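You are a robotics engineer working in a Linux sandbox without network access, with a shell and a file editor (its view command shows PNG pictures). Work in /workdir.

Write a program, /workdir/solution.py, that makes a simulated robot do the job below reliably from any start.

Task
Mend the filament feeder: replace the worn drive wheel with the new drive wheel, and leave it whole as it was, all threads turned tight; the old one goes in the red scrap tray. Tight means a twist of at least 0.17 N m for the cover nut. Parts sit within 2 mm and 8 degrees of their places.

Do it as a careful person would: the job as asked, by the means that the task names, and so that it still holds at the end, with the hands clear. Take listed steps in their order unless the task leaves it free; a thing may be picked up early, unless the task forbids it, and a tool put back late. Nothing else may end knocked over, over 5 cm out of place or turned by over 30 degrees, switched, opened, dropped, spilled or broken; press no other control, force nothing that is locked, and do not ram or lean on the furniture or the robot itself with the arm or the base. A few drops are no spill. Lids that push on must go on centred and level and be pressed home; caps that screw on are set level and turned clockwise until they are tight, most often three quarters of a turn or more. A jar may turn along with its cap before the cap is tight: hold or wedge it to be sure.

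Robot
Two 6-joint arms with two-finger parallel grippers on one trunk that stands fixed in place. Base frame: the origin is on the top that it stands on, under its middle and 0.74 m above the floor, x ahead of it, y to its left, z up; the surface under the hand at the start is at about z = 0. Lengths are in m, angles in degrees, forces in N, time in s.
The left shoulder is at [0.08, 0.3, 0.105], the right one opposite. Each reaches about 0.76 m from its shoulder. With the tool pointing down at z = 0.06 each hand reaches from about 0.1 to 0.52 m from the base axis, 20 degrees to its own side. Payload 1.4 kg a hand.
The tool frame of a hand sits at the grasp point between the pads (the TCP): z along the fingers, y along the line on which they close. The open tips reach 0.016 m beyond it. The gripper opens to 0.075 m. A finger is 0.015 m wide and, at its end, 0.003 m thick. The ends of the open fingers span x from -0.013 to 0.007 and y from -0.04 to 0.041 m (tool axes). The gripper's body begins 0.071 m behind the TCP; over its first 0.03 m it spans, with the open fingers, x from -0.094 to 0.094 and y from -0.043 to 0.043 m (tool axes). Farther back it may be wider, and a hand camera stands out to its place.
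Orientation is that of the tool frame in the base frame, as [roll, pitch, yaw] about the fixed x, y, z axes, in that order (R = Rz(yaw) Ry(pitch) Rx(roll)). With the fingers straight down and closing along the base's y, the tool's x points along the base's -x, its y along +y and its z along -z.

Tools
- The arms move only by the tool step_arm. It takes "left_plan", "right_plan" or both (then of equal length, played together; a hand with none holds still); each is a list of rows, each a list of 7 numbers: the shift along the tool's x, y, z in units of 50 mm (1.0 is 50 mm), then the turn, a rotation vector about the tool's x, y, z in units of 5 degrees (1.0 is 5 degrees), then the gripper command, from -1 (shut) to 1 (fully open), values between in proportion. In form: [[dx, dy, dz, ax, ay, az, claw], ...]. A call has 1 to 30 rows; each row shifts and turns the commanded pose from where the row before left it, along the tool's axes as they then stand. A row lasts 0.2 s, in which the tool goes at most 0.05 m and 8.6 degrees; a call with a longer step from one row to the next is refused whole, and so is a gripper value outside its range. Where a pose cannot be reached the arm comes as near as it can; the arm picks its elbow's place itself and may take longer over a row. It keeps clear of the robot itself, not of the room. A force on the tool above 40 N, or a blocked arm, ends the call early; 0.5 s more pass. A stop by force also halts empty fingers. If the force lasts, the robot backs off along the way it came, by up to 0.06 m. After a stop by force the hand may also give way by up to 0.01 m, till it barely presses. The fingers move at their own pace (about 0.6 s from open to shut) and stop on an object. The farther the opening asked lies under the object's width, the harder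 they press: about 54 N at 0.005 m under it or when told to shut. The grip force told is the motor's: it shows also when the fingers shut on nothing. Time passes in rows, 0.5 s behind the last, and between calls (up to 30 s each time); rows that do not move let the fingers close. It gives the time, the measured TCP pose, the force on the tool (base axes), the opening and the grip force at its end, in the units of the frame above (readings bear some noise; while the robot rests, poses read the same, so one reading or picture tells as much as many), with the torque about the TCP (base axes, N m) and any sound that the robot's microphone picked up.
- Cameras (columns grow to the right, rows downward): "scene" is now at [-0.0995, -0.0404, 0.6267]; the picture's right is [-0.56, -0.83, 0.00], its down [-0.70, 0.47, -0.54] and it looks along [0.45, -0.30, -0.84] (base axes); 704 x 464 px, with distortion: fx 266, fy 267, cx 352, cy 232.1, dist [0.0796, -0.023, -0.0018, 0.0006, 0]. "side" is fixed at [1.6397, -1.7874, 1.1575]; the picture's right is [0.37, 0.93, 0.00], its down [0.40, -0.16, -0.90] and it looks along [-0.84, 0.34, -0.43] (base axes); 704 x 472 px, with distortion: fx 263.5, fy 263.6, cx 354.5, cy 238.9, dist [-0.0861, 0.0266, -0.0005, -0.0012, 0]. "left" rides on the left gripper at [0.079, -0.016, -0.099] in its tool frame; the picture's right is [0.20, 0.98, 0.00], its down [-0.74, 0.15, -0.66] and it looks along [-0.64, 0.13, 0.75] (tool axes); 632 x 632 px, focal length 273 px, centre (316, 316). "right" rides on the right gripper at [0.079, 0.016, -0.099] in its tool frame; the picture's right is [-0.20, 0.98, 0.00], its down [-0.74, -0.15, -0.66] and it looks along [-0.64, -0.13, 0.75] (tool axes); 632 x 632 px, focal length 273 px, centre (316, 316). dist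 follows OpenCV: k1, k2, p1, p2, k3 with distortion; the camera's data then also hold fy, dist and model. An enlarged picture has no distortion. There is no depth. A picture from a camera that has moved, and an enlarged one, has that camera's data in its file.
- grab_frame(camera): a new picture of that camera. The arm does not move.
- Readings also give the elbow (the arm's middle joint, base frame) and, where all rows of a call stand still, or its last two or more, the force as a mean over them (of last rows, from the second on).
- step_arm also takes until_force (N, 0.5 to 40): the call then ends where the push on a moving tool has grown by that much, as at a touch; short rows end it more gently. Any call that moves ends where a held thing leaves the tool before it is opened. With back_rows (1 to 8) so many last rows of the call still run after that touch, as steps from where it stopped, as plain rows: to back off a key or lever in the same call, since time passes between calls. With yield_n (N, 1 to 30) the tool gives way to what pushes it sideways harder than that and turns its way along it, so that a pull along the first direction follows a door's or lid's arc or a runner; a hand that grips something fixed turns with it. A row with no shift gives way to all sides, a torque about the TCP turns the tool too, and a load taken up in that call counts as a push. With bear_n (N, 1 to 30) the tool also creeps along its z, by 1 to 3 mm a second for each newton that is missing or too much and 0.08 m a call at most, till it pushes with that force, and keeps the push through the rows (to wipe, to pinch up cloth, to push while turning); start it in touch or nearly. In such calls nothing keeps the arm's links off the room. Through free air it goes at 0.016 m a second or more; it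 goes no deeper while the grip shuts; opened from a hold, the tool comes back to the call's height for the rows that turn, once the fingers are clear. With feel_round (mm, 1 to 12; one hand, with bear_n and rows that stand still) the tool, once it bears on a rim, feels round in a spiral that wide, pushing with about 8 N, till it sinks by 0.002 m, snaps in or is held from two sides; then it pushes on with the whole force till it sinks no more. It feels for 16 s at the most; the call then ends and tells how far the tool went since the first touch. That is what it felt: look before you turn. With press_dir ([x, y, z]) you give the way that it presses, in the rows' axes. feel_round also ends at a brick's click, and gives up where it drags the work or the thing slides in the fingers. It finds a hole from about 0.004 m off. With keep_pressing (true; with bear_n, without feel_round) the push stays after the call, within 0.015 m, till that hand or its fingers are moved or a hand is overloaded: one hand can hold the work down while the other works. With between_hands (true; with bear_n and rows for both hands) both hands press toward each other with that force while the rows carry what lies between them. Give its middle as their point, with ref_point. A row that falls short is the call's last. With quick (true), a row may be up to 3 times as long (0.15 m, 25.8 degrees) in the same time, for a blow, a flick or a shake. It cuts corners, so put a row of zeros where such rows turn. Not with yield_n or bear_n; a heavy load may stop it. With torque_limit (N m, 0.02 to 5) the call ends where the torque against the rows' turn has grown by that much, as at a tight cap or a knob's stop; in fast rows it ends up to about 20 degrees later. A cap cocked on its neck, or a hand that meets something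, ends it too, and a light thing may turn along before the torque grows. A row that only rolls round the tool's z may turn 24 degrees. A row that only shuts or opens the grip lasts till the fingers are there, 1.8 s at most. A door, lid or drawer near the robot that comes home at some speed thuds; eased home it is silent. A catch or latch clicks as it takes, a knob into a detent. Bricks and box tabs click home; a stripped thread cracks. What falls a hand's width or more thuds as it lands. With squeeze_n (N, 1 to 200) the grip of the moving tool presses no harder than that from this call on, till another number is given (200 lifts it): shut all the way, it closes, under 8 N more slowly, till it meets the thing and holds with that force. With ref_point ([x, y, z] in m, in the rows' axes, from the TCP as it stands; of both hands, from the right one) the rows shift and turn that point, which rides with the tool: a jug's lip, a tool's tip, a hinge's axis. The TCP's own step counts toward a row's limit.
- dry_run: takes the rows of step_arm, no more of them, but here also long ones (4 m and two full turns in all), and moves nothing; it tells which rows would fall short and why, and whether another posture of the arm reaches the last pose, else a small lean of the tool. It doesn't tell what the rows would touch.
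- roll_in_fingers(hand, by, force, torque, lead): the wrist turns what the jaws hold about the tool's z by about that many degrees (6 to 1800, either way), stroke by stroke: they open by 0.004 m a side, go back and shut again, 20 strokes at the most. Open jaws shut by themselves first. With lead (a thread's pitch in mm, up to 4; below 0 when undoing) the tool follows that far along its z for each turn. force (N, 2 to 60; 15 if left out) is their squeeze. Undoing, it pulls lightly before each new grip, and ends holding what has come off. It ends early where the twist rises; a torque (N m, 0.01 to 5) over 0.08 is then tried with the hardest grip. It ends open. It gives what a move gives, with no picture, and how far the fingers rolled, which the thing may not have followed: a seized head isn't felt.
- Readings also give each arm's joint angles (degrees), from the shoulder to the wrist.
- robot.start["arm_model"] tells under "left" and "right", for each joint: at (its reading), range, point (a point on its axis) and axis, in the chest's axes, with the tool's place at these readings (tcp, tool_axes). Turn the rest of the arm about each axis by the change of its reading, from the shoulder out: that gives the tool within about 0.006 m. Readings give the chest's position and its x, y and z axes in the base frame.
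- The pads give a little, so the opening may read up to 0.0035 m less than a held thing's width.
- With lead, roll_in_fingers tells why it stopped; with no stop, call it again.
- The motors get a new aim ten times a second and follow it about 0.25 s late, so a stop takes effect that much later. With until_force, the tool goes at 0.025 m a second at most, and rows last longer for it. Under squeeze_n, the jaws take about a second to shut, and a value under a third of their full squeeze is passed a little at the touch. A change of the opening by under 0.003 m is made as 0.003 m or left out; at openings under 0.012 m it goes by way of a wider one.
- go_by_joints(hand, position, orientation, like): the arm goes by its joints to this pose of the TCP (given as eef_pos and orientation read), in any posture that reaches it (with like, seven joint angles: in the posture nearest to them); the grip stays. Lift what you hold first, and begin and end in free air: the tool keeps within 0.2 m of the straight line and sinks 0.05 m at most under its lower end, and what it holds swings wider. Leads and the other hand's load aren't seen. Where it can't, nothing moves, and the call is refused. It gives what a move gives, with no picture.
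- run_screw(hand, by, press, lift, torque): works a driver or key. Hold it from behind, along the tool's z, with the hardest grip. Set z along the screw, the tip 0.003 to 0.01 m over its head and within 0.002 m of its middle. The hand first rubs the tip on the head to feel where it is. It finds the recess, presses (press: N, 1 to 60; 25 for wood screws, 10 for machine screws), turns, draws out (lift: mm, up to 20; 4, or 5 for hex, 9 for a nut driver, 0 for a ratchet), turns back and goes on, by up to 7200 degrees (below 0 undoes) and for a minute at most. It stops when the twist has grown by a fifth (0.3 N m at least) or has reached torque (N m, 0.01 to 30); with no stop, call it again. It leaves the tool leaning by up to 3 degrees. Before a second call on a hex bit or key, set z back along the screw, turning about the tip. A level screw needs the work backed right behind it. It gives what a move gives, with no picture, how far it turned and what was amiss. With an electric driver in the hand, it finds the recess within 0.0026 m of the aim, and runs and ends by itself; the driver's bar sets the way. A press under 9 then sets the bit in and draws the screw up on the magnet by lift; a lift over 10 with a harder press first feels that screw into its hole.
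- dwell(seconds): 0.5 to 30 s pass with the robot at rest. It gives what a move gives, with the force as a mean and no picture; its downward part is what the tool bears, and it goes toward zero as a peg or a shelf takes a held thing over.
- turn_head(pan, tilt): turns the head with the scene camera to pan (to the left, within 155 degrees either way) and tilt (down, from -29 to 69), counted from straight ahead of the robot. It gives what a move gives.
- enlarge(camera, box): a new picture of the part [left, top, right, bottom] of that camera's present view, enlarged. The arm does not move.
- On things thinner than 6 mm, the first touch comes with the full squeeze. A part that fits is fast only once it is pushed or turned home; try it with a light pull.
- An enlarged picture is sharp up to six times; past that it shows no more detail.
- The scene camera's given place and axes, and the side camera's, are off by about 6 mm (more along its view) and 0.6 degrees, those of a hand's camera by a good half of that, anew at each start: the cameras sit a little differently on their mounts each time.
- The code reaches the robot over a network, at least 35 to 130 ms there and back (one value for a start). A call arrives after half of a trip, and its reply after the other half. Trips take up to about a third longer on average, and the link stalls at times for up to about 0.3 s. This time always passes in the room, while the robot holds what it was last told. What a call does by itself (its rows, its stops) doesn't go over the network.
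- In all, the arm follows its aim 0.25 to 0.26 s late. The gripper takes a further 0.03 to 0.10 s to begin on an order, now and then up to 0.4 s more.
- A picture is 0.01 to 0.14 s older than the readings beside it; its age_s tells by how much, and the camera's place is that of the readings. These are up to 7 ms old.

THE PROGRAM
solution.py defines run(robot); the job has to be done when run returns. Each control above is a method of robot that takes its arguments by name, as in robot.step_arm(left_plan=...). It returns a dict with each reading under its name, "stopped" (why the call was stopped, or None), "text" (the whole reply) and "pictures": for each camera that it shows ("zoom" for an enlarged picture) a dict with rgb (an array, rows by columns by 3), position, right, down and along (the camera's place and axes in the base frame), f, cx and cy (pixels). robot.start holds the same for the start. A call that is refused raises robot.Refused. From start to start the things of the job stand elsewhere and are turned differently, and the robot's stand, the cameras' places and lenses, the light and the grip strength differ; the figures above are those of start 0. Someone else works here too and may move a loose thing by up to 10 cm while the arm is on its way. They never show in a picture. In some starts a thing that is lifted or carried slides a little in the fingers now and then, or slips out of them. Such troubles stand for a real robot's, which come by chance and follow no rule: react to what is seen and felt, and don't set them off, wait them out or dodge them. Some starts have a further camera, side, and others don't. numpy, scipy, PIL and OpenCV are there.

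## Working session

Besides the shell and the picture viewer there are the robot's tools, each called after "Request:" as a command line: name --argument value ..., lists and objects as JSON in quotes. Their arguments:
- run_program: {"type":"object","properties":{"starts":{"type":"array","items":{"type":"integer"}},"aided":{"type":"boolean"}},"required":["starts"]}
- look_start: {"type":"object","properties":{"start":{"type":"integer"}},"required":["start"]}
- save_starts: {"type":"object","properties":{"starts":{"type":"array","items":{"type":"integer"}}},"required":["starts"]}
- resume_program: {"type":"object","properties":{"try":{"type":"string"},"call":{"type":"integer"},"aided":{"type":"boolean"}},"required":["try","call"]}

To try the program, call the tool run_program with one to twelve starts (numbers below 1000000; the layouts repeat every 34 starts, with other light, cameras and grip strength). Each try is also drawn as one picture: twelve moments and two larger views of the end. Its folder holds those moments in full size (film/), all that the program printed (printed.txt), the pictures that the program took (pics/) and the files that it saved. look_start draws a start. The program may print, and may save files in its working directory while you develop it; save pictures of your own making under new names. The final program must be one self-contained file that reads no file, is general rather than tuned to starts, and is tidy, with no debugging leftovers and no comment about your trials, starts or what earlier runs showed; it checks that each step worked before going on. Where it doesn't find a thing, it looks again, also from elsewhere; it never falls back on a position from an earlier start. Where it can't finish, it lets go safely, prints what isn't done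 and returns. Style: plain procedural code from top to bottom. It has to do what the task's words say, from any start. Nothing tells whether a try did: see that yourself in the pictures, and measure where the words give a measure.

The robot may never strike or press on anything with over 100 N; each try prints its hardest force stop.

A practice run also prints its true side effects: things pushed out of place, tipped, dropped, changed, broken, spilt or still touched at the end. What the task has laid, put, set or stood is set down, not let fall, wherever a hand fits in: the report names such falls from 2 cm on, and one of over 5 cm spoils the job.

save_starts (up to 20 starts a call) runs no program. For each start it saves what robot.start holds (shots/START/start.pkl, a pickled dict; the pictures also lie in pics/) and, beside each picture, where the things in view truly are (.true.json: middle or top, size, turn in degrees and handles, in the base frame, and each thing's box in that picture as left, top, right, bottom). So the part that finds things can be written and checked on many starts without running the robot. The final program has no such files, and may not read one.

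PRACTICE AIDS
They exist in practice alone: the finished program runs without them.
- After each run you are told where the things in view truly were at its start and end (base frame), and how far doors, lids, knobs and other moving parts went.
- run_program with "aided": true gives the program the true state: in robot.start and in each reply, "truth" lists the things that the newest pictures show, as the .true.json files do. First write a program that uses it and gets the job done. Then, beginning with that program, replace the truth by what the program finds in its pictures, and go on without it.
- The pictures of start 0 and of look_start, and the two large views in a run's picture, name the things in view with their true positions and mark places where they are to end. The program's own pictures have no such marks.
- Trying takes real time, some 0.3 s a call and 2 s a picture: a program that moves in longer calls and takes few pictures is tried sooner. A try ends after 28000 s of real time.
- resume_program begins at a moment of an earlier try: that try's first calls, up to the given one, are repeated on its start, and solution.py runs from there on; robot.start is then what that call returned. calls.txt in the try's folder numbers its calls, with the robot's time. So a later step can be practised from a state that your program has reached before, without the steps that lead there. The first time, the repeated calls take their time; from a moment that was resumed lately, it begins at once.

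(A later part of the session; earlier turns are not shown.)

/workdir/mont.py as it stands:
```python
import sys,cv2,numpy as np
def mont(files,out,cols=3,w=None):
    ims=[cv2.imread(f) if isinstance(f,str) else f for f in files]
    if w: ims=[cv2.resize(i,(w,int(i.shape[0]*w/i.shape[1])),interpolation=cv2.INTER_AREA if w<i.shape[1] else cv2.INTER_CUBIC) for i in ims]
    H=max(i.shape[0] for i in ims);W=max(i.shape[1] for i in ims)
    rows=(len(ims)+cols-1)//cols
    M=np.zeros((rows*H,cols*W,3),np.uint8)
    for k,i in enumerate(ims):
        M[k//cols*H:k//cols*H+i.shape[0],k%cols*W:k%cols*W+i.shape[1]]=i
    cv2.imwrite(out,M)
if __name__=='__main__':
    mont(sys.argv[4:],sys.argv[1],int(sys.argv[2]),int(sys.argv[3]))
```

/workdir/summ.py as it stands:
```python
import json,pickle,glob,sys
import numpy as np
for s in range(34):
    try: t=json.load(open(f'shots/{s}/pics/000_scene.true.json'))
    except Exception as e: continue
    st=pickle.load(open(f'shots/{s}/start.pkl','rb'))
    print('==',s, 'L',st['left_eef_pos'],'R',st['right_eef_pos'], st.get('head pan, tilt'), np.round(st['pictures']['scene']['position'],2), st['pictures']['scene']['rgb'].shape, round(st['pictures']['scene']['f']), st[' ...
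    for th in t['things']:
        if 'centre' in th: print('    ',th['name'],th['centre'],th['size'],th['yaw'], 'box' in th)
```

Request:
run_program --starts '[8,3]' --aided true

```text
start 8: the program ran to its end; ended at 0 s after 1 calls; force stops 0; side effects: none; picture: runs/003_start8/film.png
truly, at the start (base frame, m): new drive wheel middle [0.178, -0.183, 0.009], turned 110.0 degrees; feeder cover middle [0.296, -0.142, 0.074], turned -81.0 degrees; cover nut middle [0.289, -0.097, 0.085], turned -81.0 degrees; cover nut middle [0.303, -0.188, 0.085], turned -81.0 degrees; feed knob middle [0.296, -0.142, 0.089], turned -81.0 degrees; worn drive wheel middle [0.296, -0.142, 0.051], turned -81.0 degrees; red scrap tray top [0.364, -0.352, 0.003], turned -87.0 degrees; red scrap tray middle [0.364, -0.352, 0.015], turned -87.0 degrees; masking tape middle [0.588, 0.429, 0.013], turned -81.0 degrees; leaflet middle [0.592, -0.117, 0.133], turned -79.0 degrees; notepad middle [0.713, -0.554, 0.004], turned 7.0 degrees
truly, at the end (base frame, m): new drive wheel middle [0.178, -0.183, 0.009], turned 110.0 degrees; feeder cover middle [0.296, -0.142, 0.074], turned -81.0 degrees; cover nut middle [0.289, -0.097, 0.085], turned -81.0 degrees; cover nut middle [0.303, -0.188, 0.085], turned -81.0 degrees; feed knob middle [0.296, -0.142, 0.089], turned -81.0 degrees; worn drive wheel middle [0.296, -0.142, 0.051], turned -81.0 degrees; red scrap tray top [0.364, -0.352, 0.003], turned -87.0 degrees; red scrap tray middle [0.364, -0.352, 0.015], turned -87.0 degrees; masking tape middle [0.588, 0.429, 0.013], turned -81.0 degrees; leaflet middle [0.592, -0.117, 0.133], turned -79.0 degrees; notepad middle [0.713, -0.554, 0.004], turned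 7.0 degrees
{'name': 'new drive wheel', 'centre': [0.178, -0.183, 0.009], 'size': [0.03, 0.03, 0.018], 'yaw': 110.0, 'tilt': 0, 'foot_top_z': [0.0, 0.018]}
{'name': 'feeder cover', 'centre': [0.296, -0.142, 0.074], 'size': [0.116, 0.044, 0.009], 'yaw': -81.0, 'tilt': 0, 'foot_top_z': [0.07, 0.079]}
{'name': 'cover nut', 'centre': [0.289, -0.097, 0.085], 'size': [0.024, 0.024, 0.012], 'yaw': -81.0, 'tilt': 0, 'foot_top_z': [0.079, 0.091]}
{'name': 'cover nut', 'centre': [0.303, -0.188, 0.085], 'size': [0.024, 0.024, 0.012], 'yaw': -81.0, 'tilt': 0, 'foot_top_z': [0.079, 0.091]}
{'name': 'feed knob', 'centre': [0.296, -0.142, 0.089], 'size': [0.032, 0.032, 0.016], 'yaw': -81.0, 'tilt': 0, 'foot_top_z': [0.081, 0.097]}
{'name': 'worn drive wheel', 'centre': [0.296, -0.142, 0.051], 'size': [0.03, 0.03, 0.018], 'yaw': -81.0, 'tilt': 0, 'foot_top_z': [0.042, 0.06]}
{'name': 'red scrap tray', 'top': [0.364, -0.352, 0.003], 'size': [0.134, 0.094], 'yaw': -87.0}
{'name': 'red scrap tray', 'centre': [0.364, -0.352, 0.015], 'size': [0.15, 0.11, 0.03], 'yaw': -87.0, 'tilt': 0, 'foot_top_z': [0.0, 0.03]}
{'name': 'masking tape', 'centre': [0.588, 0.429, 0.013], 'size': [0.112, 0.112, 0.025], 'yaw': -81.0, 'tilt': 0, 'foot_top_z': [0.0, 0.025]}
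{'name': 'leaflet', 'centre': [0.592, -0.117, 0.133], 'size': [0.42, 0.193, 0.265], 'yaw': -79.0, 'tilt': 0, 'foot_top_z': [0.0, 0.265]}
{'name': 'notepad', 'centre': [0.713, -0.554, 0.004], 'size': [0.21, 0.297, 0.008], 'yaw': 7.0, 'tilt': 0, 'foot_top_z': [0.0, 0.008]}
['Refused', '__class__', '__copy__', '__deepcopy__', '__delattr__', '__dict__', '__dir__', '__doc__', '__eq__', '__firstlineno__', '__format__', '__ge__', '__getattr__', '__getattribute__', '__getstate__', '__gt__', '__hash__', '__init__', '__init_subclass__', '__le__', '__lt__', '__module__', '__ne__', '__new__', '__reduce__', '__reduce_ex__', '__repr__', '__setattr__', '__sizeof__', '__static_attributes__', '__str__', '__subclasshook__', '__weakref__', '_answer', '_n', 'start']

start 3: the program ran to its end; ended at 0 s after 1 calls; force stops 0; side effects: none; picture: runs/003_start3/film.png
truly, at the start (base frame, m): new drive wheel middle [0.196, 0.101, 0.009], turned -111.0 degrees; feeder cover middle [0.311, 0.17, 0.074], turned -133.0 degrees; cover nut middle [0.342, 0.204, 0.085], turned -133.0 degrees; cover nut middle [0.28, 0.136, 0.085], turned -133.0 degrees; feed knob middle [0.311, 0.17, 0.089], turned -133.0 degrees; red scrap tray top [0.238, -0.037, 0.003], turned -147.0 degrees; notepad middle [0.252, -0.413, 0.004], turned -45.0 degrees; red scrap tray middle [0.238, -0.037, 0.015], turned -147.0 degrees; leaflet middle [0.572, 0.017, 0.133], turned -134.0 degrees
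truly, at the end (base frame, m): new drive wheel middle [0.196, 0.101, 0.009], turned -111.0 degrees; feeder cover middle [0.311, 0.17, 0.074], turned -133.0 degrees; cover nut middle [0.342, 0.204, 0.085], turned -133.0 degrees; cover nut middle [0.28, 0.136, 0.085], turned -133.0 degrees; feed knob middle [0.311, 0.17, 0.089], turned -133.0 degrees; red scrap tray top [0.238, -0.037, 0.003], turned -147.0 degrees; notepad middle [0.252, -0.413, 0.004], turned -45.0 degrees; red scrap tray middle [0.238, -0.037, 0.015], turned -147.0 degrees; leaflet middle [0.572, 0.017, 0.133], turned -134.0 degrees
{'name': 'new drive wheel', 'centre': [0.196, 0.101, 0.009], 'size': [0.03, 0.03, 0.018], 'yaw': -111.0, 'tilt': 0, 'foot_top_z': [0.0, 0.018]}
{'name': 'feeder cover', 'centre': [0.311, 0.17, 0.074], 'size': [0.116, 0.044, 0.009], 'yaw': -133.0, 'tilt': 0, 'foot_top_z': [0.07, 0.079]}
{'name': 'cover nut', 'centre': [0.342, 0.204, 0.085], 'size': [0.024, 0.024, 0.012], 'yaw': -133.0, 'tilt': 0, 'foot_top_z': [0.079, 0.091]}
{'name': 'cover nut', 'centre': [0.28, 0.136, 0.085], 'size': [0.024, 0.024, 0.012], 'yaw': -133.0, 'tilt': 0, 'foot_top_z': [0.079, 0.091]}
{'name': 'feed knob', 'centre': [0.311, 0.17, 0.089], 'size': [0.032, 0.032, 0.016], 'yaw': -133.0, 'tilt': 0, 'foot_top_z': [0.081, 0.097]}
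{'name': 'red scrap tray', 'top': [0.238, -0.037, 0.003], 'size': [0.134, 0.094], 'yaw': -147.0}
{'name': 'notepad', 'centre': [0.252, -0.413, 0.004], 'size': [0.21, 0.297, 0.008], 'yaw': -45.0, 'tilt': 0, 'foot_top_z': [0.0, 0.008]}
{'name': 'red scrap tray', 'centre': [0.238, -0.037, 0.015], 'size': [0.15, 0.11, 0.03], 'yaw': -147.0, 'tilt': 0, 'foot_top_z': [0.0, 0.03]}
{'name': 'leaflet', 'centre': [0.572, 0.017, 0.133], 'size': [0.42, 0.193, 0.265], 'yaw': -134.0, 'tilt': 0, 'foot_top_z': [0.0, 0.265]}
['Refused', '__class__', '__copy__', '__deepcopy__', '__delattr__', '__dict__', '__dir__', '__doc__', '__eq__', '__firstlineno__', '__format__', '__ge__', '__getattr__', '__getattribute__', '__getstate__', '__gt__', '__hash__', '__init__', '__init_subclass__', '__le__', '__lt__', '__module__', '__ne__', '__new__', '__reduce__', '__reduce_ex__', '__repr__', '__setattr__', '__sizeof__', '__static_attributes__', '__str__', '__subclasshook__', '__weakref__', '_answer', '_n', 'start']
```

```bash
cd /workdir; python3 - <<'E'
import json
for s in (8,3,10):
    for t in json.load(open(f'shots/{s}/pics/000_scene.true.json'))['things']:
        if 'box' in t: print(s,t['name'],t['box'])
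E
cat > solution.py <<'E'
import numpy as np, cv2, json
def proj(p,X):
    d=np.array(X)-p['position']; z=d@p['along']
    return p['cx']+p['f']*(d@p['right'])/z, p['cy']+p['f']*(d@p['down'])/z
def run(robot):
    s = robot.start
    T={t['name']:t for t in s['truth']}
    c=T['leaflet']['centre']
    pan=np.degrees(np.arctan2(c[1],c[0]+.15))
    robot.turn_head(pan=pan,tilt=45)
    r = robot.grab_frame(camera='scene'); p=r['pictures']['scene']
    u,v=proj(p,c)
    z=robot.enlarge(camera='scene',box=[int(u-110),int(v-110),int(u+110),int(v+110)])
    print(z['text'])
    for i in range(2):
        for j in range(2):
            z=robot.enlarge(camera='scene',box=[int(u-100+j*85),int(v-80+i*80),int(u+15+j*85),int(v+20+i*80)])
    u,v=proj(p,T['feeder cover']['centre'])
    z=robot.enlarge(camera='scene',box=[int(u-50),int(v-35),int(u+50),int(v+55)])
    print({k:v for k,v in z['pictures']['zoom'].items() if k!='rgb'}, z['pictures']['zoom']['rgb'].shape)
    u,v=proj(p,T['new drive wheel']['centre'])
    z=robot.enlarge(camera='scene',box=[int(u-30),int(v-30),int(u+30),int(v+30)])
    print({k:v for k,v in z['pictures']['zoom'].items() if k!='rgb'}, z['pictures']['zoom']['rgb'].shape)
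E
```

```text
8 new drive wheel [401, 262, 415, 275]
8 feeder cover [363, 208, 408, 231]
8 cover nut [364, 216, 374, 226]
8 cover nut [398, 208, 407, 218]
8 feed knob [380, 209, 393, 223]
8 worn drive wheel [381, 227, 390, 231]
8 red scrap tray [418, 183, 482, 225]
8 masking tape [169, 175, 212, 190]
8 leaflet [275, 57, 430, 198]
8 notepad [426, 106, 491, 154]
3 new drive wheel [311, 253, 326, 270]
3 feeder cover [267, 179, 312, 219]
3 cover nut [269, 177, 281, 189]
3 cover nut [296, 202, 309, 215]
3 feed knob [279, 185, 297, 203]
3 notepad [471, 181, 661, 339]
3 red scrap tray [345, 207, 425, 286]
3 leaflet [287, -5, 472, 204]
10 new drive wheel [320, 298, 337, 317]
10 feeder cover [259, 169, 310, 215]
10 cover nut [262, 168, 275, 181]
10 cover nut [291, 196, 305, 210]
10 feed knob [273, 177, 292, 196]
10 notepad [487, 180, 700, 351]
10 red scrap tray [348, 210, 445, 299]
10 leaflet [312, -5, 513, 219]
```

Request:
run_program --starts '[10]' --aided true

```text
start 10: the program ran to its end; ended at 2 s after 9 calls; force stops 0; side effects: none; picture: runs/004_start10/film.png
truly, at the start (base frame, m): new drive wheel middle [0.108, 0.088, 0.009], turned -159.0 degrees; feeder cover middle [0.298, 0.211, 0.074], turned -128.0 degrees; cover nut middle [0.326, 0.247, 0.085], turned -128.0 degrees; cover nut middle [0.27, 0.174, 0.085], turned -128.0 degrees; feed knob middle [0.298, 0.211, 0.089], turned -128.0 degrees; red scrap tray top [0.232, -0.018, 0.003], turned -124.0 degrees; notepad middle [0.288, -0.375, 0.004], turned -40.0 degrees; red scrap tray middle [0.232, -0.018, 0.015], turned -124.0 degrees; leaflet middle [0.546, 0.03, 0.133], turned -141.0 degrees
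truly, at the end (base frame, m): new drive wheel middle [0.108, 0.088, 0.009], turned -159.0 degrees; feeder cover middle [0.298, 0.211, 0.074], turned -128.0 degrees; cover nut middle [0.326, 0.247, 0.085], turned -128.0 degrees; cover nut middle [0.27, 0.174, 0.085], turned -128.0 degrees; feed knob middle [0.298, 0.211, 0.089], turned -128.0 degrees; red scrap tray top [0.232, -0.018, 0.003], turned -124.0 degrees; notepad middle [0.288, -0.375, 0.004], turned -40.0 degrees; red scrap tray middle [0.232, -0.018, 0.015], turned -124.0 degrees; leaflet middle [0.546, 0.03, 0.133], turned -141.0 degrees
2.12 times; it has an f, cx and cy of its own
{'position': array([-0.0746,  0.0036,  0.6439]), 'right': array([ 0.0423, -0.9991,  0.    ]), 'down': array([-0.7062, -0.0299, -0.7074]), 'along': array([ 0.7068,  0.0299, -0.7068]), 'f': 1821.7, 'cx': 869.3, 'cy': -178.4, 'age_s': 0.017} (461, 704, 3)
{'position': array([-0.0746,  0.0036,  0.6439]), 'right': array([ 0.0423, -0.9991,  0.    ]), 'down': array([-0.7062, -0.0299, -0.7074]), 'along': array([ 0.7068,  0.0299, -0.7068]), 'f': 2832.6, 'cx': 724.4, 'cy': -1279.9, 'age_s': 0.027} (461, 704, 3)
```

```bash
cd /workdir; ls -R runs/004_start10; cat runs/004_start10/calls.txt; python3 mont.py v/a.png 2 900 runs/004_start10/pics/*zoom.png
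```

```text
runs/004_start10:
calls.txt
film
film.png
pics
printed.txt
solution.py

runs/004_start10/film:
00_0s.png
01_0s.png
02_0s.png
03_1s.png
04_1s.png
05_1s.png
06_1s.png
07_1s.png
08_1s.png
09_2s.png
10_2s.png
11_2s.png

runs/004_start10/pics:
000_left.json
000_left.png
000_right.json
000_right.png
000_scene.json
000_scene.png
000_side.json
000_side.png
002_scene.json
002_scene.png
003_zoom.json
003_zoom.png
004_zoom.json
004_zoom.png
005_zoom.json
005_zoom.png
006_zoom.json
006_zoom.png
007_zoom.json
007_zoom.png
008_zoom.json
008_zoom.png
009_zoom.json
009_zoom.png
1 1.3 s turn_head
2 1.4 s grab_frame
3 1.5 s enlarge
4 1.6 s enlarge
5 1.7 s enlarge
6 1.8 s enlarge
7 1.9 s enlarge
8 2.0 s enlarge
9 2.1 s enlarge
```

View /workdir/v/a.png

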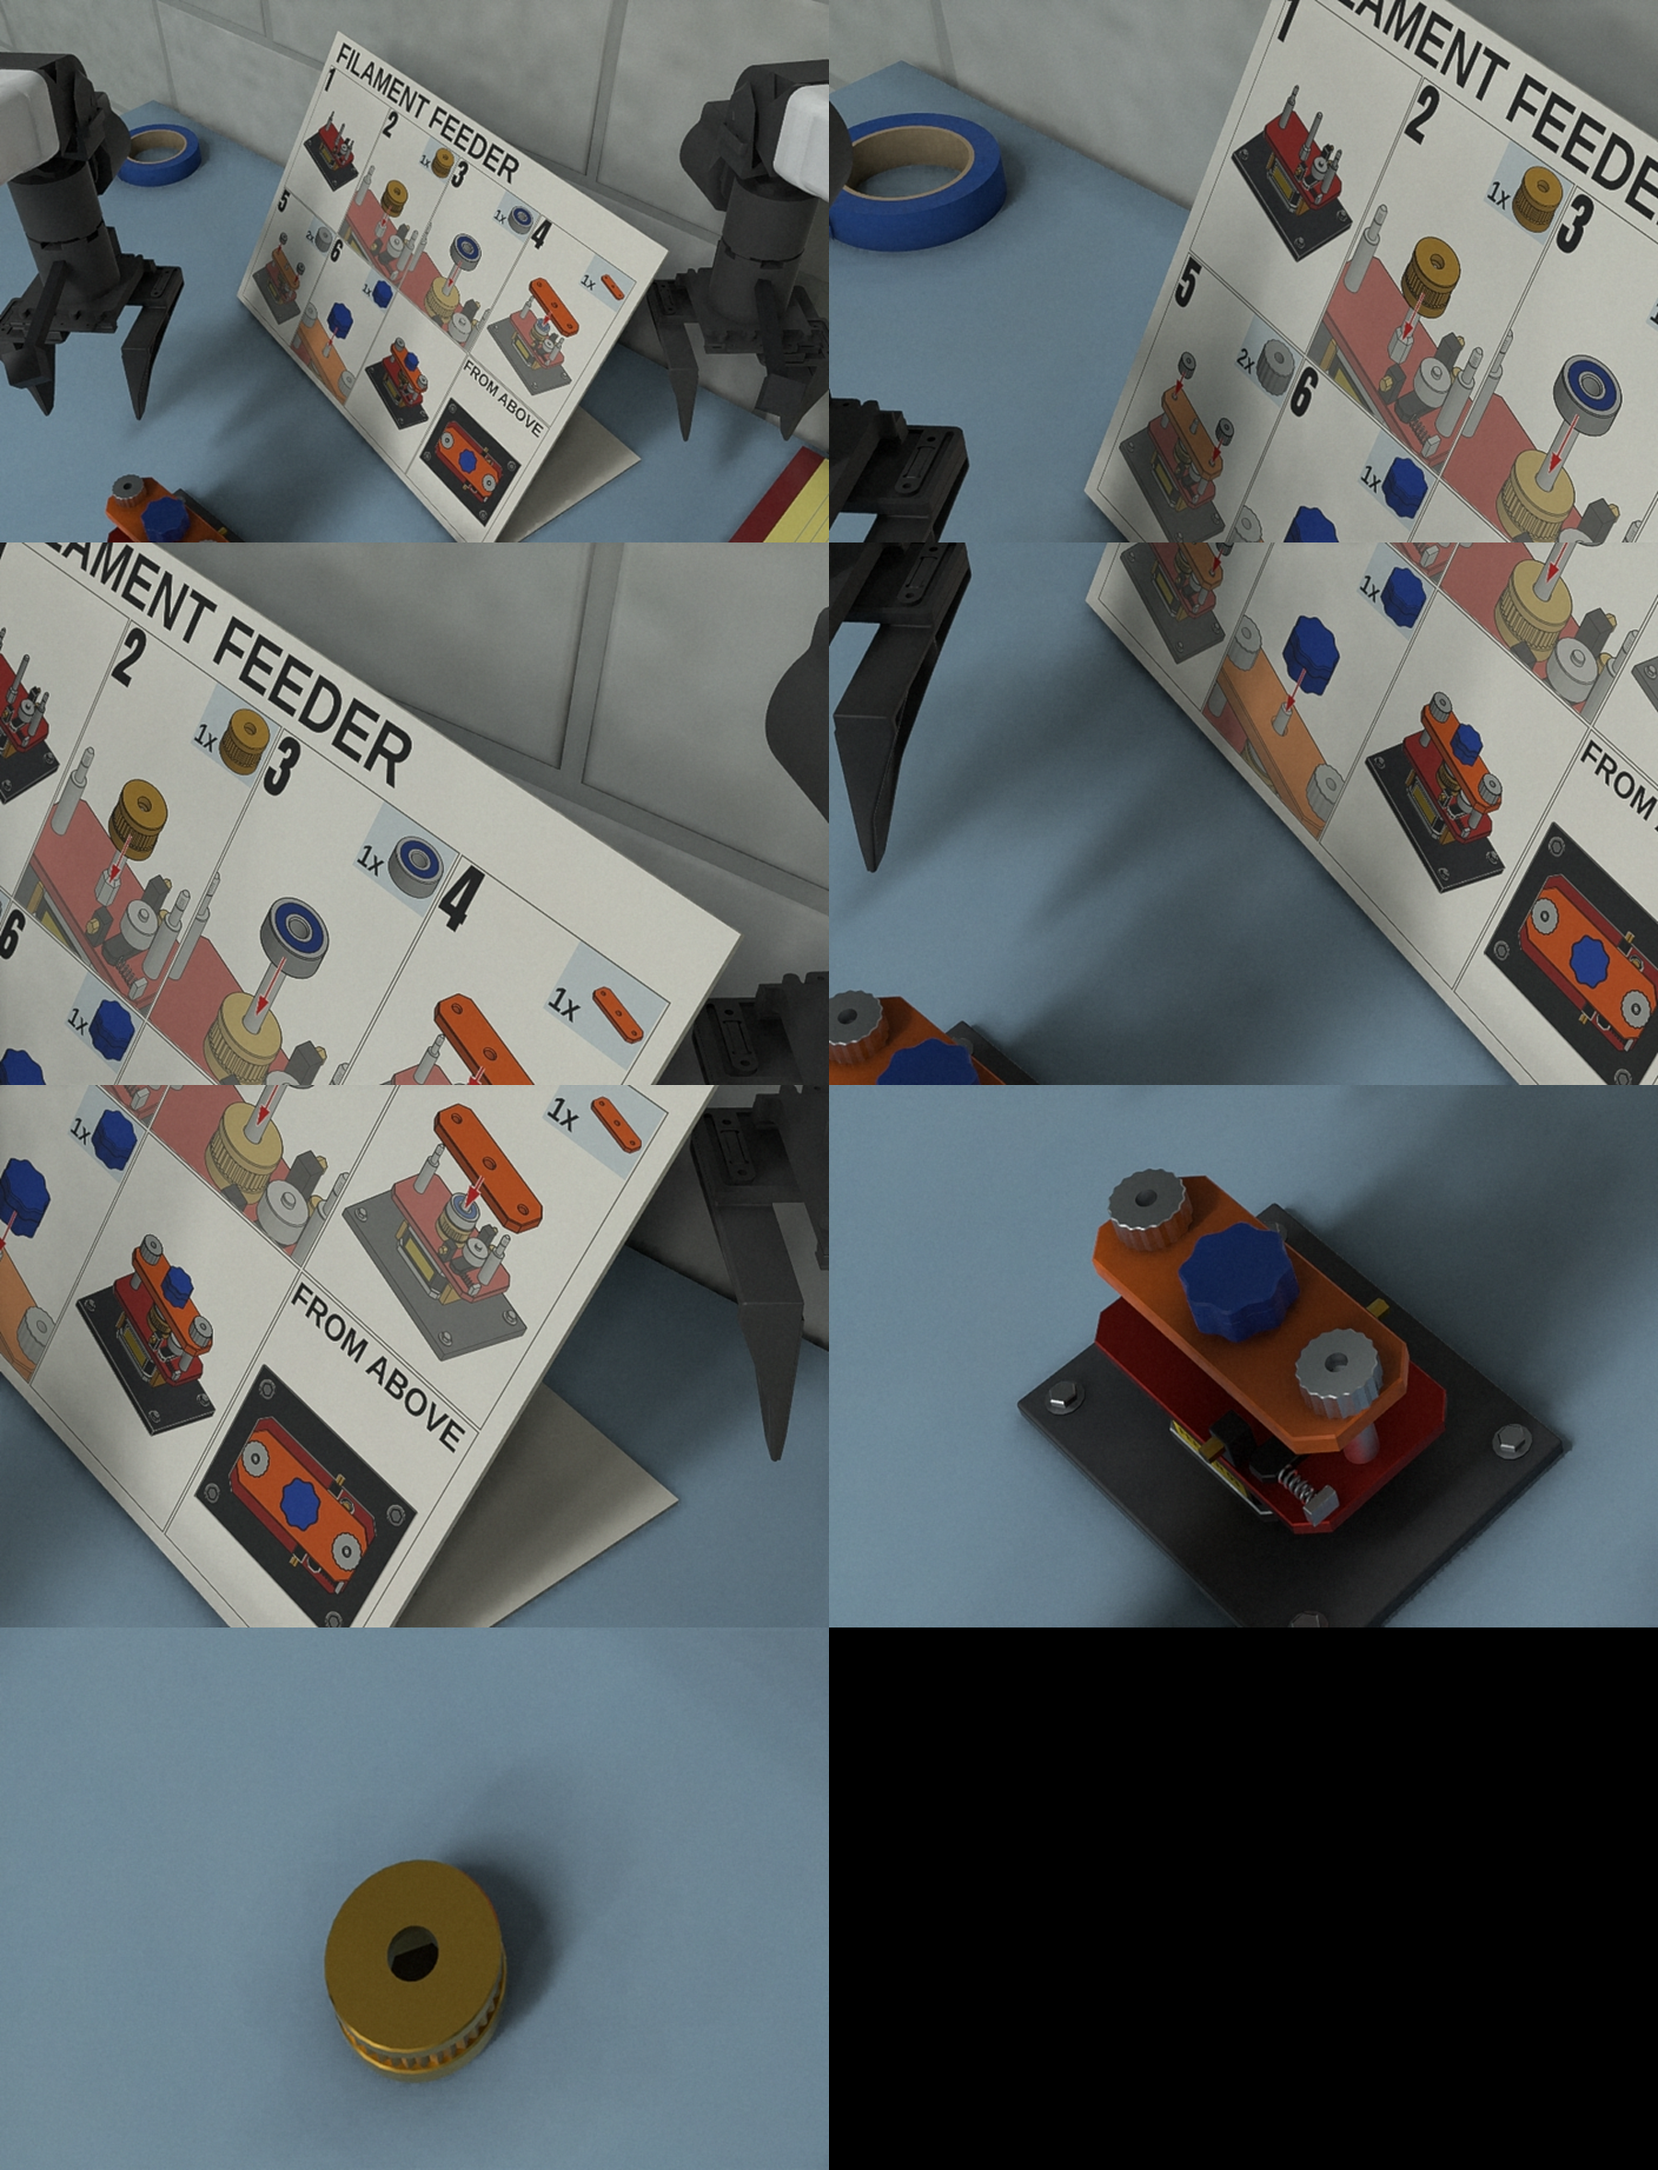

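```bash
cd /workdir
cat > devlib.py <<'E'
import numpy as np, cv2, json, pickle, time
from scipy.spatial.transform import Rotation as Rot
LOG=[]
def rec(tag,r,**kw):
    d={k:v for k,v in r.items() if k not in('pictures','arm_model')}
    d['tag']=tag; d['pics']=list(r.get('pictures',{}) or {}); d.update(kw)
    LOG.append(d); pickle.dump(LOG,open('log.pkl','wb'))
    return r
def pose(r,h):
    return np.array(r[h+'_eef_pos']), Rot.from_euler('xyz',r[h+'_orientation'],degrees=True).as_matrix()
def down(yaw):
    return Rot.from_euler('z',yaw,degrees=True).as_matrix()@np.diag([-1.,1,-1])
def rows_to(p,R,p1,R1,claw,step=0.03,astep=8):
    rv=Rot.from_matrix(R.T@R1).as_rotvec(degrees=True)
    n=int(max(1,np.ceil(np.linalg.norm(p1-p)/step),np.ceil(np.linalg.norm(rv)/astep)))
    rows=[]
    for i in range(n):
        Ri=R@Rot.from_rotvec(rv*i/n,degrees=True).as_matrix()
        rows.append([*(Ri.T@(p1-p)/n/0.05),*(rv/n/5),claw])
    return [[float(x) for x in r] for r in rows]
E
cat devlib.py > solution.py; cat >> solution.py <<'E'
def run(robot):
    r=rec('start',robot.start); h='right'
    def st(rows,**kw):
        t=time.time()
        r=rec('step',robot.step_arm(right_plan=rows,**kw),rows=rows)
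        print(np.round(np.sum(rows,0)[:6],3), r['time'], r['right_eef_pos'],r['right_orientation'],r['right_contact_force'],list(r['pictures']), round(time.time()-t,2))
        return r
    r=st([[0,0,0,0,0,0,1]]); print(r['text'])
    r=st([[0,0,0,0,0,0,1]])
    r=st([[0,0,0,0,0,0,1]]*3)
    r=st([[0,0,-.5,0,0,0,1]]*2)
    r=st([[0,0,0,0,0,0,1]])
    for k in range(3):
        for sg in (1,-1):
            for i in range(6):
                row=[0,0,0,0,0,0,1]; row[k]=sg*0.02
                r=st([row])
    print(r['text'])
E
```

```text
(no output)
```

Request:
run_program --starts '[0]'

```text
start 0: the program ran to its end; ended at 34 s after 41 calls; force stops 0; side effects: none; picture: runs/005_start0/film.png
truly, at the start (base frame, m): new drive wheel middle [0.256, -0.086, 0.009], turned -29.0 degrees; feeder cover middle [0.322, -0.212, 0.074], turned -52.0 degrees; cover nut middle [0.294, -0.175, 0.085], turned -52.0 degrees; cover nut middle [0.35, -0.248, 0.085], turned -52.0 degrees; feed knob middle [0.322, -0.212, 0.089], turned -52.0 degrees; red scrap tray top [0.51, -0.366, 0.003], turned -79.0 degrees; masking tape middle [0.301, 0.429, 0.013], turned -52.0 degrees; red scrap tray middle [0.51, -0.366, 0.015], turned -79.0 degrees; leaflet middle [0.59, -0.065, 0.133], turned -46.0 degrees
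truly, at the end (base frame, m): new drive wheel middle [0.256, -0.086, 0.009], turned -29.0 degrees; feeder cover middle [0.322, -0.212, 0.074], turned -52.0 degrees; cover nut middle [0.294, -0.175, 0.085], turned -52.0 degrees; cover nut middle [0.35, -0.248, 0.085], turned -52.0 degrees; feed knob middle [0.322, -0.212, 0.089], turned -52.0 degrees; red scrap tray top [0.51, -0.366, 0.003], turned -79.0 degrees; masking tape middle [0.301, 0.429, 0.013], turned -52.0 degrees; red scrap tray middle [0.51, -0.366, 0.015], turned -79.0 degrees; leaflet middle [0.59, -0.065, 0.133], turned -46.0 degrees
2  0.    0.    0.    0.  ] 22.4 [0.3942, -0.292, 0.1467] [179.2, -1.4, 179.8] [-2.4, 0.3, -0.5] [] 0.44
[ 0.   -0.02  0.    0.    0.    0.  ] 23.2 [0.3942, -0.2925, 0.1467] [179.2, -1.4, 179.7] [-2.1, -1.1, -1.6] [] 0.6
[ 0.   -0.02  0.    0.    0.    0.  ] 24.0 [0.3944, -0.2926, 0.1467] [179.2, -1.4, 179.7] [-2.2, 0.3, -0.5] [] 0.42
[0.   0.   0.02 0.   0.   0.  ] 24.8 [0.3944, -0.2926, 0.1467] [179.2, -1.4, 179.7] [-2.1, 0.4, -1.1] [] 0.39
[0.   0.   0.02 0.   0.   0.  ] 25.6 [0.3944, -0.2927, 0.1466] [179.2, -1.4, 179.7] [-1.5, -0.1, -1.2] [] 0.41
[0.   0.   0.02 0.   0.   0.  ] 26.4 [0.3945, -0.2927, 0.1466] [179.2, -1.4, 179.7] [-0.7, 0.6, -0.2] [] 0.4
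[0.   0.   0.02 0.   0.   0.  ] 27.2 [0.3951, -0.2927, 0.1464] [179.2, -1.2, 179.7] [0.0, 0.6, 0.3] [] 0.41
[0.   0.   0.02 0.   0.   0.  ] 28.1 [0.3963, -0.2927, 0.1459] [179.2, -0.9, 179.7] [0.8, -0.7, 0.6] [] 0.48
[0.   0.   0.02 0.   0.   0.  ] 28.9 [0.3973, -0.2926, 0.1456] [179.2, -0.7, 179.7] [1.0, 0.0, 0.6] [] 0.6
[ 0.    0.   -0.02  0.    0.    0.  ] 29.8 [0.3969, -0.2925, 0.1446] [179.2, -0.9, 179.7] [0.5, 0.0, 0.3] [] 0.44
[ 0.    0.   -0.02  0.    0.    0.  ] 30.6 [0.3968, -0.2925, 0.1446] [179.2, -0.9, 179.7] [1.2, 0.5, -0.9] [] 0.41
[ 0.    0.   -0.02  0.    0.    0.  ] 31.4 [0.3968, -0.2926, 0.1447] [179.2, -0.9, 179.7] [-1.7, -0.6, -0.5] [] 0.42
[ 0.    0.   -0.02  0.    0.    0.  ] 32.2 [0.3967, -0.2926, 0.1447] [179.2, -0.9, 179.7] [-1.0, 1.2, -0.5] [] 0.41
[ 0.    0.   -0.02  0.    0.    0.  ] 33.0 [0.396, -0.2926, 0.1445] [179.2, -1.1, 179.7] [-2.6, 0.4, -1.1] [] 0.4
[ 0.    0.   -0.02  0.    0.    0.  ] 33.8 [0.3957, -0.2928, 0.1457] [179.2, -1.1, 179.7] [-2.1, 1.1, -0.5] [] 0.42
time: 33.8
left_eef_pos: [0.306, 0.2941, 0.1243]
left_orientation: [-179.4, -0.5, -179.7]
left_contact_force: [0.2, 0.3, -0.2]
left_wrist_torque: [0.03, -0.04, -0.01]
left_grip_width: 0.0749
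left_gripper_force: 0.0
left_joint angles: [0.8, 4.3, 0.0, 100.3, 75.8, 89.4, 1.0]
left_elbow: [0.0999, 0.2989, 0.3679]
right_eef_pos: [0.3957, -0.2928, 0.1457]
right_orientation: [179.2, -1.1, 179.7]
right_contact_force: [-2.1, 1.1, -0.5]
right_wrist_torque: [-0.02, -0.03, -0.03]
right_grip_width: 0.0749
right_gripper_force: 0.1
right_joint angles: [0.7, 26.0, 0.0, 68.0, 87.1, 89.2, 1.0]
right_elbow: [0.1961, -0.2981, 0.3419]
right joints allow a turn about the tool's z of: [120.0, -120.0]
chest position: [0.0, 0.0001, 0.105]
chest axes: [[1.0, 0.0, 0.0], [0.0, 1.0, 0.0], [0.0, 0.0, 1.0]]
head pan, tilt: [-33.7, 57.4]
```

```bash
cd /workdir; python3 - <<'E'
import pickle,numpy as np
L=pickle.load(open('runs/005_start0/log.pkl','rb'))
for d in L:
    print(np.round(np.sum(d.get('rows',[[0]*7]),0)[:3]*50,1), d['time'], d['right_eef_pos'],d['right_orientation'],d['right_joint angles'],d['right_contact_force'])
print(L[-1].keys())
E
```

```text
[0 0 0] 0.0 [0.3971, -0.294, 0.1224] [179.2, -1.3, 179.7] [0.5, 25.9, 0.0, 73.6, 81.8, 89.2, 0.8] [0.0, 0.1, 0.3]
[0 0 0] 0.8 [0.3971, -0.294, 0.1224] [179.2, -1.3, 179.7] [0.5, 25.9, 0.0, 73.6, 81.8, 89.2, 0.8] [0.1, -0.7, -0.2]
[0 0 0] 1.6 [0.3971, -0.294, 0.1224] [179.2, -1.3, 179.7] [0.5, 25.9, 0.0, 73.6, 81.8, 89.2, 0.8] [0.0, -0.9, 0.2]
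[0 0 0] 2.8 [0.3971, -0.294, 0.1224] [179.2, -1.3, 179.7] [0.5, 25.9, 0.0, 73.6, 81.8, 89.2, 0.8] [-0.3, 0.3, 0.4]
[  0.   0. -50.] 3.8 [0.3973, -0.2939, 0.1477] [179.2, -0.6, 179.7] [0.5, 26.0, 0.0, 67.3, 87.2, 89.2, 0.8] [-2.3, -0.4, -1.3]
[0 0 0] 4.6 [0.3957, -0.2942, 0.148] [179.2, -1.0, 179.7] [0.5, 26.0, 0.0, 67.4, 87.6, 89.2, 0.8] [-0.6, -0.3, -0.2]
[1. 0. 0.] 5.5 [0.3957, -0.294, 0.148] [179.2, -1.0, 179.7] [0.5, 26.0, 0.0, 67.4, 87.6, 89.2, 0.8] [-0.4, 0.4, 1.2]
[1. 0. 0.] 6.3 [0.3956, -0.2943, 0.148] [179.2, -1.0, 179.7] [0.5, 26.0, 0.0, 67.5, 87.5, 89.2, 0.8] [0.8, 0.0, -0.6]
[1. 0. 0.] 7.1 [0.3956, -0.2942, 0.148] [179.2, -1.0, 179.7] [0.5, 25.9, 0.0, 67.5, 87.5, 89.2, 0.8] [0.3, 0.2, 0.0]
[1. 0. 0.] 7.9 [0.3947, -0.294, 0.147] [179.2, -1.2, 179.7] [0.5, 25.9, 0.0, 67.8, 87.5, 89.2, 0.8] [1.9, 0.1, 0.9]
[1. 0. 0.] 8.7 [0.3942, -0.2937, 0.1465] [179.2, -1.3, 179.7] [0.6, 25.9, 0.0, 68.0, 87.5, 89.2, 0.8] [2.0, 0.4, 0.5]
[1. 0. 0.] 9.5 [0.3923, -0.2939, 0.1444] [179.2, -1.9, 179.7] [0.6, 25.9, 0.0, 68.6, 87.4, 89.2, 0.8] [2.4, 0.7, 1.8]
[-1.  0.  0.] 10.3 [0.3922, -0.2938, 0.1442] [179.2, -2.0, 179.7] [0.6, 25.9, 0.0, 68.7, 87.4, 89.2, 0.8] [0.8, -0.5, 0.2]
[-1.  0.  0.] 11.1 [0.3922, -0.2937, 0.1442] [179.2, -2.0, 179.8] [0.6, 25.9, 0.0, 68.6, 87.5, 89.2, 0.8] [0.1, 0.7, -0.2]
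[-1.  0.  0.] 11.9 [0.3922, -0.2939, 0.1443] [179.2, -2.0, 179.7] [0.5, 25.9, 0.0, 68.6, 87.5, 89.2, 0.8] [-0.9, 0.3, -1.2]
[-1.  0.  0.] 12.8 [0.3923, -0.2939, 0.1443] [179.2, -2.0, 179.7] [0.5, 26.0, 0.0, 68.5, 87.5, 89.2, 0.8] [-1.0, 0.4, -0.9]
[-1.  0.  0.] 13.6 [0.3924, -0.2939, 0.1443] [179.2, -2.0, 179.7] [0.5, 26.0, 0.0, 68.5, 87.5, 89.2, 0.8] [-1.7, -0.6, -0.8]
[-1.  0.  0.] 14.4 [0.3936, -0.2938, 0.1457] [179.2, -1.7, 179.7] [0.6, 26.0, 0.0, 68.1, 87.5, 89.2, 0.8] [-2.3, 0.4, -1.2]
[0. 1. 0.] 15.2 [0.3938, -0.2936, 0.1459] [179.2, -1.6, 179.8] [0.6, 26.0, 0.0, 68.0, 87.5, 89.2, 0.8] [-0.7, 0.5, -1.4]
[0. 1. 0.] 16.0 [0.3939, -0.293, 0.1465] [179.2, -1.5, 179.8] [0.7, 26.0, 0.0, 67.9, 87.5, 89.2, 0.8] [-2.7, 0.3, -1.3]
[0. 1. 0.] 16.8 [0.3939, -0.2928, 0.1465] [179.2, -1.5, 179.9] [0.7, 26.0, 0.0, 67.9, 87.5, 89.2, 0.9] [-1.5, -0.6, -1.8]
[0. 1. 0.] 17.6 [0.3942, -0.2927, 0.1468] [179.2, -1.4, 179.9] [0.7, 26.0, 0.0, 67.8, 87.6, 89.2, 0.9] [-1.5, -0.5, -1.2]
[0. 1. 0.] 18.4 [0.3945, -0.2921, 0.1464] [179.2, -1.4, 179.9] [0.8, 26.0, 0.0, 67.9, 87.5, 89.2, 0.9] [-0.9, -0.1, -0.7]
[0. 1. 0.] 19.2 [0.3944, -0.2909, 0.1466] [179.2, -1.4, 179.9] [1.0, 26.0, 0.0, 67.8, 87.5, 89.2, 1.1] [-1.2, -0.9, -1.3]
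[ 0. -1.  0.] 20.0 [0.3944, -0.2909, 0.1466] [179.2, -1.4, 179.9] [1.0, 26.0, 0.0, 67.8, 87.5, 89.2, 1.1] [-1.3, -0.7, -0.9]
[ 0. -1.  0.] 20.8 [0.3944, -0.2912, 0.1466] [179.2, -1.4, 179.9] [1.0, 26.0, 0.0, 67.8, 87.5, 89.2, 1.1] [-0.6, 0.3, -1.6]
[ 0. -1.  0.] 21.6 [0.3944, -0.2914, 0.1466] [179.2, -1.4, 179.8] [0.9, 26.0, 0.0, 67.8, 87.5, 89.2, 1.1] [-1.3, -0.5, -1.2]
[ 0. -1.  0.] 22.4 [0.3942, -0.292, 0.1467] [179.2, -1.4, 179.8] [0.9, 26.0, 0.0, 67.9, 87.5, 89.2, 1.1] [-2.4, 0.3, -0.5]
[ 0. -1.  0.] 23.2 [0.3942, -0.2925, 0.1467] [179.2, -1.4, 179.7] [0.8, 26.0, 0.0, 67.8, 87.5, 89.2, 1.1] [-2.1, -1.1, -1.6]
[ 0. -1.  0.] 24.0 [0.3944, -0.2926, 0.1467] [179.2, -1.4, 179.7] [0.7, 26.0, 0.0, 67.8, 87.5, 89.2, 1.1] [-2.2, 0.3, -0.5]
[0. 0. 1.] 24.8 [0.3944, -0.2926, 0.1467] [179.2, -1.4, 179.7] [0.7, 26.0, 0.0, 67.8, 87.5, 89.2, 1.1] [-2.1, 0.4, -1.1]
[0. 0. 1.] 25.6 [0.3944, -0.2927, 0.1466] [179.2, -1.4, 179.7] [0.7, 26.0, 0.0, 67.9, 87.5, 89.2, 1.1] [-1.5, -0.1, -1.2]
[0. 0. 1.] 26.4 [0.3945, -0.2927, 0.1466] [179.2, -1.4, 179.7] [0.7, 26.0, 0.0, 67.9, 87.5, 89.2, 1.1] [-0.7, 0.6, -0.2]
[0. 0. 1.] 27.2 [0.3951, -0.2927, 0.1464] [179.2, -1.2, 179.7] [0.7, 26.0, 0.0, 67.9, 87.3, 89.2, 1.1] [0.0, 0.6, 0.3]
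[0. 0. 1.] 28.1 [0.3963, -0.2927, 0.1459] [179.2, -0.9, 179.7] [0.7, 26.0, 0.0, 67.9, 87.0, 89.2, 1.1] [0.8, -0.7, 0.6]
[0. 0. 1.] 28.9 [0.3973, -0.2926, 0.1456] [179.2, -0.7, 179.7] [0.7, 26.0, 0.0, 68.0, 86.7, 89.2, 1.1] [1.0, 0.0, 0.6]
[ 0.  0. -1.] 29.8 [0.3969, -0.2925, 0.1446] [179.2, -0.9, 179.7] [0.7, 26.0, 0.0, 68.3, 86.6, 89.2, 1.1] [0.5, 0.0, 0.3]
[ 0.  0. -1.] 30.6 [0.3968, -0.2925, 0.1446] [179.2, -0.9, 179.7] [0.7, 26.0, 0.0, 68.3, 86.6, 89.2, 1.1] [1.2, 0.5, -0.9]
[ 0.  0. -1.] 31.4 [0.3968, -0.2926, 0.1447] [179.2, -0.9, 179.7] [0.7, 26.0, 0.0, 68.3, 86.6, 89.2, 1.1] [-1.7, -0.6, -0.5]
[ 0.  0. -1.] 32.2 [0.3967, -0.2926, 0.1447] [179.2, -0.9, 179.7] [0.7, 26.0, 0.0, 68.2, 86.7, 89.2, 1.1] [-1.0, 1.2, -0.5]
[ 0.  0. -1.] 33.0 [0.396, -0.2926, 0.1445] [179.2, -1.1, 179.7] [0.7, 26.0, 0.0, 68.2, 86.9, 89.2, 1.1] [-2.6, 0.4, -1.1]
[ 0.  0. -1.] 33.8 [0.3957, -0.2928, 0.1457] [179.2, -1.1, 179.7] [0.7, 26.0, 0.0, 68.0, 87.1, 89.2, 1.0] [-2.1, 1.1, -0.5]
dict_keys(['stopped', 'text', 'time', 'left_eef_pos', 'left_orientation', 'left_contact_force', 'left_wrist_torque', 'left_grip_width', 'left_gripper_force', 'left_joint angles', 'left_elbow', 'right_eef_pos', 'right_orientation', 'right_contact_force', 'right_wrist_torque', 'right_grip_width', 'right_gripper_force', 'right_joint angles', 'right_elbow', "right joints allow a turn about the tool's z of", 'chest position', 'chest axes', 'head pan, tilt', 'tag', 'pics', 'rows'])
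```

```bash
cd /workdir; cat >> devlib.py <<'E'
def make_model(start,h):
    m=start['arm_model'][h]; c=np.array(start['chest position']); A=np.array(start['chest axes']).T
    idx=[0,1,3,4,5,6]
    ax=np.array([A@m['axis'][i] for i in idx]); ax/=np.linalg.norm(ax,axis=1)[:,None]
    U,_,V=np.linalg.svd(A@np.array(m['tool_axes']).T)
    return dict(at=np.array(m['at'])[idx],rng=np.array(m['range'])[idx],pt=np.array([c+A@m['point'][i] for i in idx]),ax=ax,p=c+A@m['tcp'],R=U@V)
def fk(M,q,jac=False):
    R=np.eye(3);t=np.zeros(3);axs=[];pts=[]
    for a,p,d in zip(M['ax'],M['pt'],np.radians(q-M['at'])):
        axs.append(R@a);pts.append(R@p+t)
        Ri=cv2.Rodrigues(a*d)[0]
        t=t+R@(p-Ri@p);R=R@Ri
    P=R@M['p']+t
    if jac:
        axs=np.array(axs)
        return P,R@M['R'],np.vstack([np.cross(axs,P-np.array(pts)).T,axs.T])
    return P,R@M['R']
def ik(M,p,R,q):
    q=np.array(q,float)
    for _ in range(40):
        P,Q,J=fk(M,q,True)
        e=np.r_[p-P,Rot.from_matrix(R@Q.T).as_rotvec()]
        if np.abs(e).max()<1e-7: break
        d=np.degrees(np.linalg.solve(J.T@J+1e-7*np.eye(6),J.T@e))
        q+=d*min(1,20/np.abs(d).max())
    return q
def joints(r,h): return np.array(r[h+'_joint angles'])[[0,1,3,4,5,6]]
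def row(a,b,claw):
    return [float(x) for x in (*(a[1].T@(b[0]-a[0])/0.05),*(Rot.from_matrix(a[1].T@b[1]).as_rotvec(degrees=True)/5),claw)]
E
cat devlib.py > solution.py; cat >> solution.py <<'E'
def run(robot):
    r=rec('start',robot.start); h='right'
    M=make_model(r,h)
    q=ik(M,*pose(r,h),joints(r,h))
    S={'q':q}
    def go(qs,tag):
        rows=[];a=fk(M,S['q'])
        for x in qs:
            b=fk(M,x);rows.append(row(a,b,1));a=b
        S['q']=qs[-1]
        r=robot.step_arm(right_plan=rows)
        qm=ik(M,*pose(r,h),joints(r,h))
        rec(tag,r,qc=S['q'],qm=qm,pc=a[0])
    q0=q+np.array([-10,-12,6,-4,0,0])
    go([q+(q0-q)*k/4 for k in range(1,5)],'go')
    for s in ([1,1,-1,1,1,1],):
        s=np.array(s)
        for a in (3,0,-3,0,0.3,0.6,0.9,1.2,0.9,0.6,0.3,0,-.3,-.6,-.9,-1.2,-1.5,-1.8):
            go([q0+s*a]*2,'hy%.1f'%a)
    rng=np.random.default_rng(0)
    for n,hold,a0,a1 in ((12,1,2.5,0.3),(24,1,2.5,0.3),(12,2,1.6,0.3)):
        for k in range(4):
            go([q0+rng.uniform(-1.5,1.5,6)],'off')
            qs=[]
            for i,a in enumerate(np.linspace(a0,a1,n)): qs+=[q0+s*a*(-1)**i]*hold
            go(qs+[q0],f'di{n},{hold}')
E
cat > sh1.py <<'E'
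import pickle,numpy as np,sys
np.set_printoptions(suppress=True,linewidth=200)
for f in sys.argv[1:]:
  print(f)
  for d in pickle.load(open(f+'/log.pkl','rb'))[1:]:
    if d['tag']!='off': print(d['tag'].ljust(8),np.round(d['qm']-d['qc'],2),np.round((d['right_eef_pos']-d['pc'])*1e3,1),d['right_contact_force'])
E
```

```text
(no output)
```

Request:
run_program --starts '[8,14]'

```text
start 8: the program ran to its end; ended at 88 s after 43 calls; force stops 0; side effects: none; picture: runs/006_start8/film.png
truly, at the start (base frame, m): new drive wheel middle [0.178, -0.183, 0.009], turned 110.0 degrees; feeder cover middle [0.296, -0.142, 0.074], turned -81.0 degrees; cover nut middle [0.289, -0.097, 0.085], turned -81.0 degrees; cover nut middle [0.303, -0.188, 0.085], turned -81.0 degrees; feed knob middle [0.296, -0.142, 0.089], turned -81.0 degrees; worn drive wheel middle [0.296, -0.142, 0.051], turned -81.0 degrees; red scrap tray top [0.364, -0.352, 0.003], turned -87.0 degrees; red scrap tray middle [0.364, -0.352, 0.015], turned -87.0 degrees; masking tape middle [0.588, 0.429, 0.013], turned -81.0 degrees; leaflet middle [0.592, -0.117, 0.133], turned -79.0 degrees; notepad middle [0.713, -0.554, 0.004], turned 7.0 degrees
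truly, at the end (base frame, m): new drive wheel middle [0.178, -0.183, 0.009], turned 110.0 degrees; feeder cover middle [0.296, -0.142, 0.074], turned -81.0 degrees; cover nut middle [0.289, -0.097, 0.085], turned -81.0 degrees; cover nut middle [0.303, -0.188, 0.085], turned -81.0 degrees; feed knob middle [0.296, -0.142, 0.089], turned -81.0 degrees; worn drive wheel middle [0.296, -0.142, 0.051], turned -81.0 degrees; red scrap tray top [0.364, -0.352, 0.003], turned -87.0 degrees; red scrap tray middle [0.364, -0.352, 0.015], turned -87.0 degrees; masking tape middle [0.588, 0.429, 0.013], turned -81.0 degrees; leaflet middle [0.592, -0.117, 0.133], turned -79.0 degrees; notepad middle [0.713, -0.554, 0.004], turned 7.0 degrees

start 14: the program ran to its end; ended at 88 s after 43 calls; force stops 0; side effects: none; picture: runs/006_start14/film.png
truly, at the start (base frame, m): new drive wheel middle [0.21, 0.195, 0.009], turned 121.0 degrees; feeder cover middle [0.298, 0.182, 0.074], turned -122.0 degrees; cover nut middle [0.323, 0.221, 0.085], turned -122.0 degrees; cover nut middle [0.274, 0.143, 0.085], turned -122.0 degrees; feed knob middle [0.298, 0.182, 0.089], turned -122.0 degrees; red scrap tray top [0.273, -0.004, 0.003], turned -129.0 degrees; notepad middle [0.347, -0.402, 0.004], turned -34.0 degrees; leaflet middle [0.531, 0.008, 0.133], turned -125.0 degrees; red scrap tray middle [0.273, -0.004, 0.015], turned -129.0 degrees; pen pot middle [0.199, -0.687, 0.049], turned -122.0 degrees
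truly, at the end (base frame, m): new drive wheel middle [0.21, 0.195, 0.009], turned 121.0 degrees; feeder cover middle [0.298, 0.182, 0.074], turned -122.0 degrees; cover nut middle [0.323, 0.221, 0.085], turned -122.0 degrees; cover nut middle [0.274, 0.143, 0.085], turned -122.0 degrees; feed knob middle [0.298, 0.182, 0.089], turned -122.0 degrees; red scrap tray top [0.273, -0.004, 0.003], turned -129.0 degrees; notepad middle [0.347, -0.402, 0.004], turned -34.0 degrees; leaflet middle [0.531, 0.008, 0.133], turned -125.0 degrees; red scrap tray middle [0.273, -0.004, 0.015], turned -129.0 degrees; pen pot middle [0.199, -0.687, 0.049], turned -122.0 degrees
```

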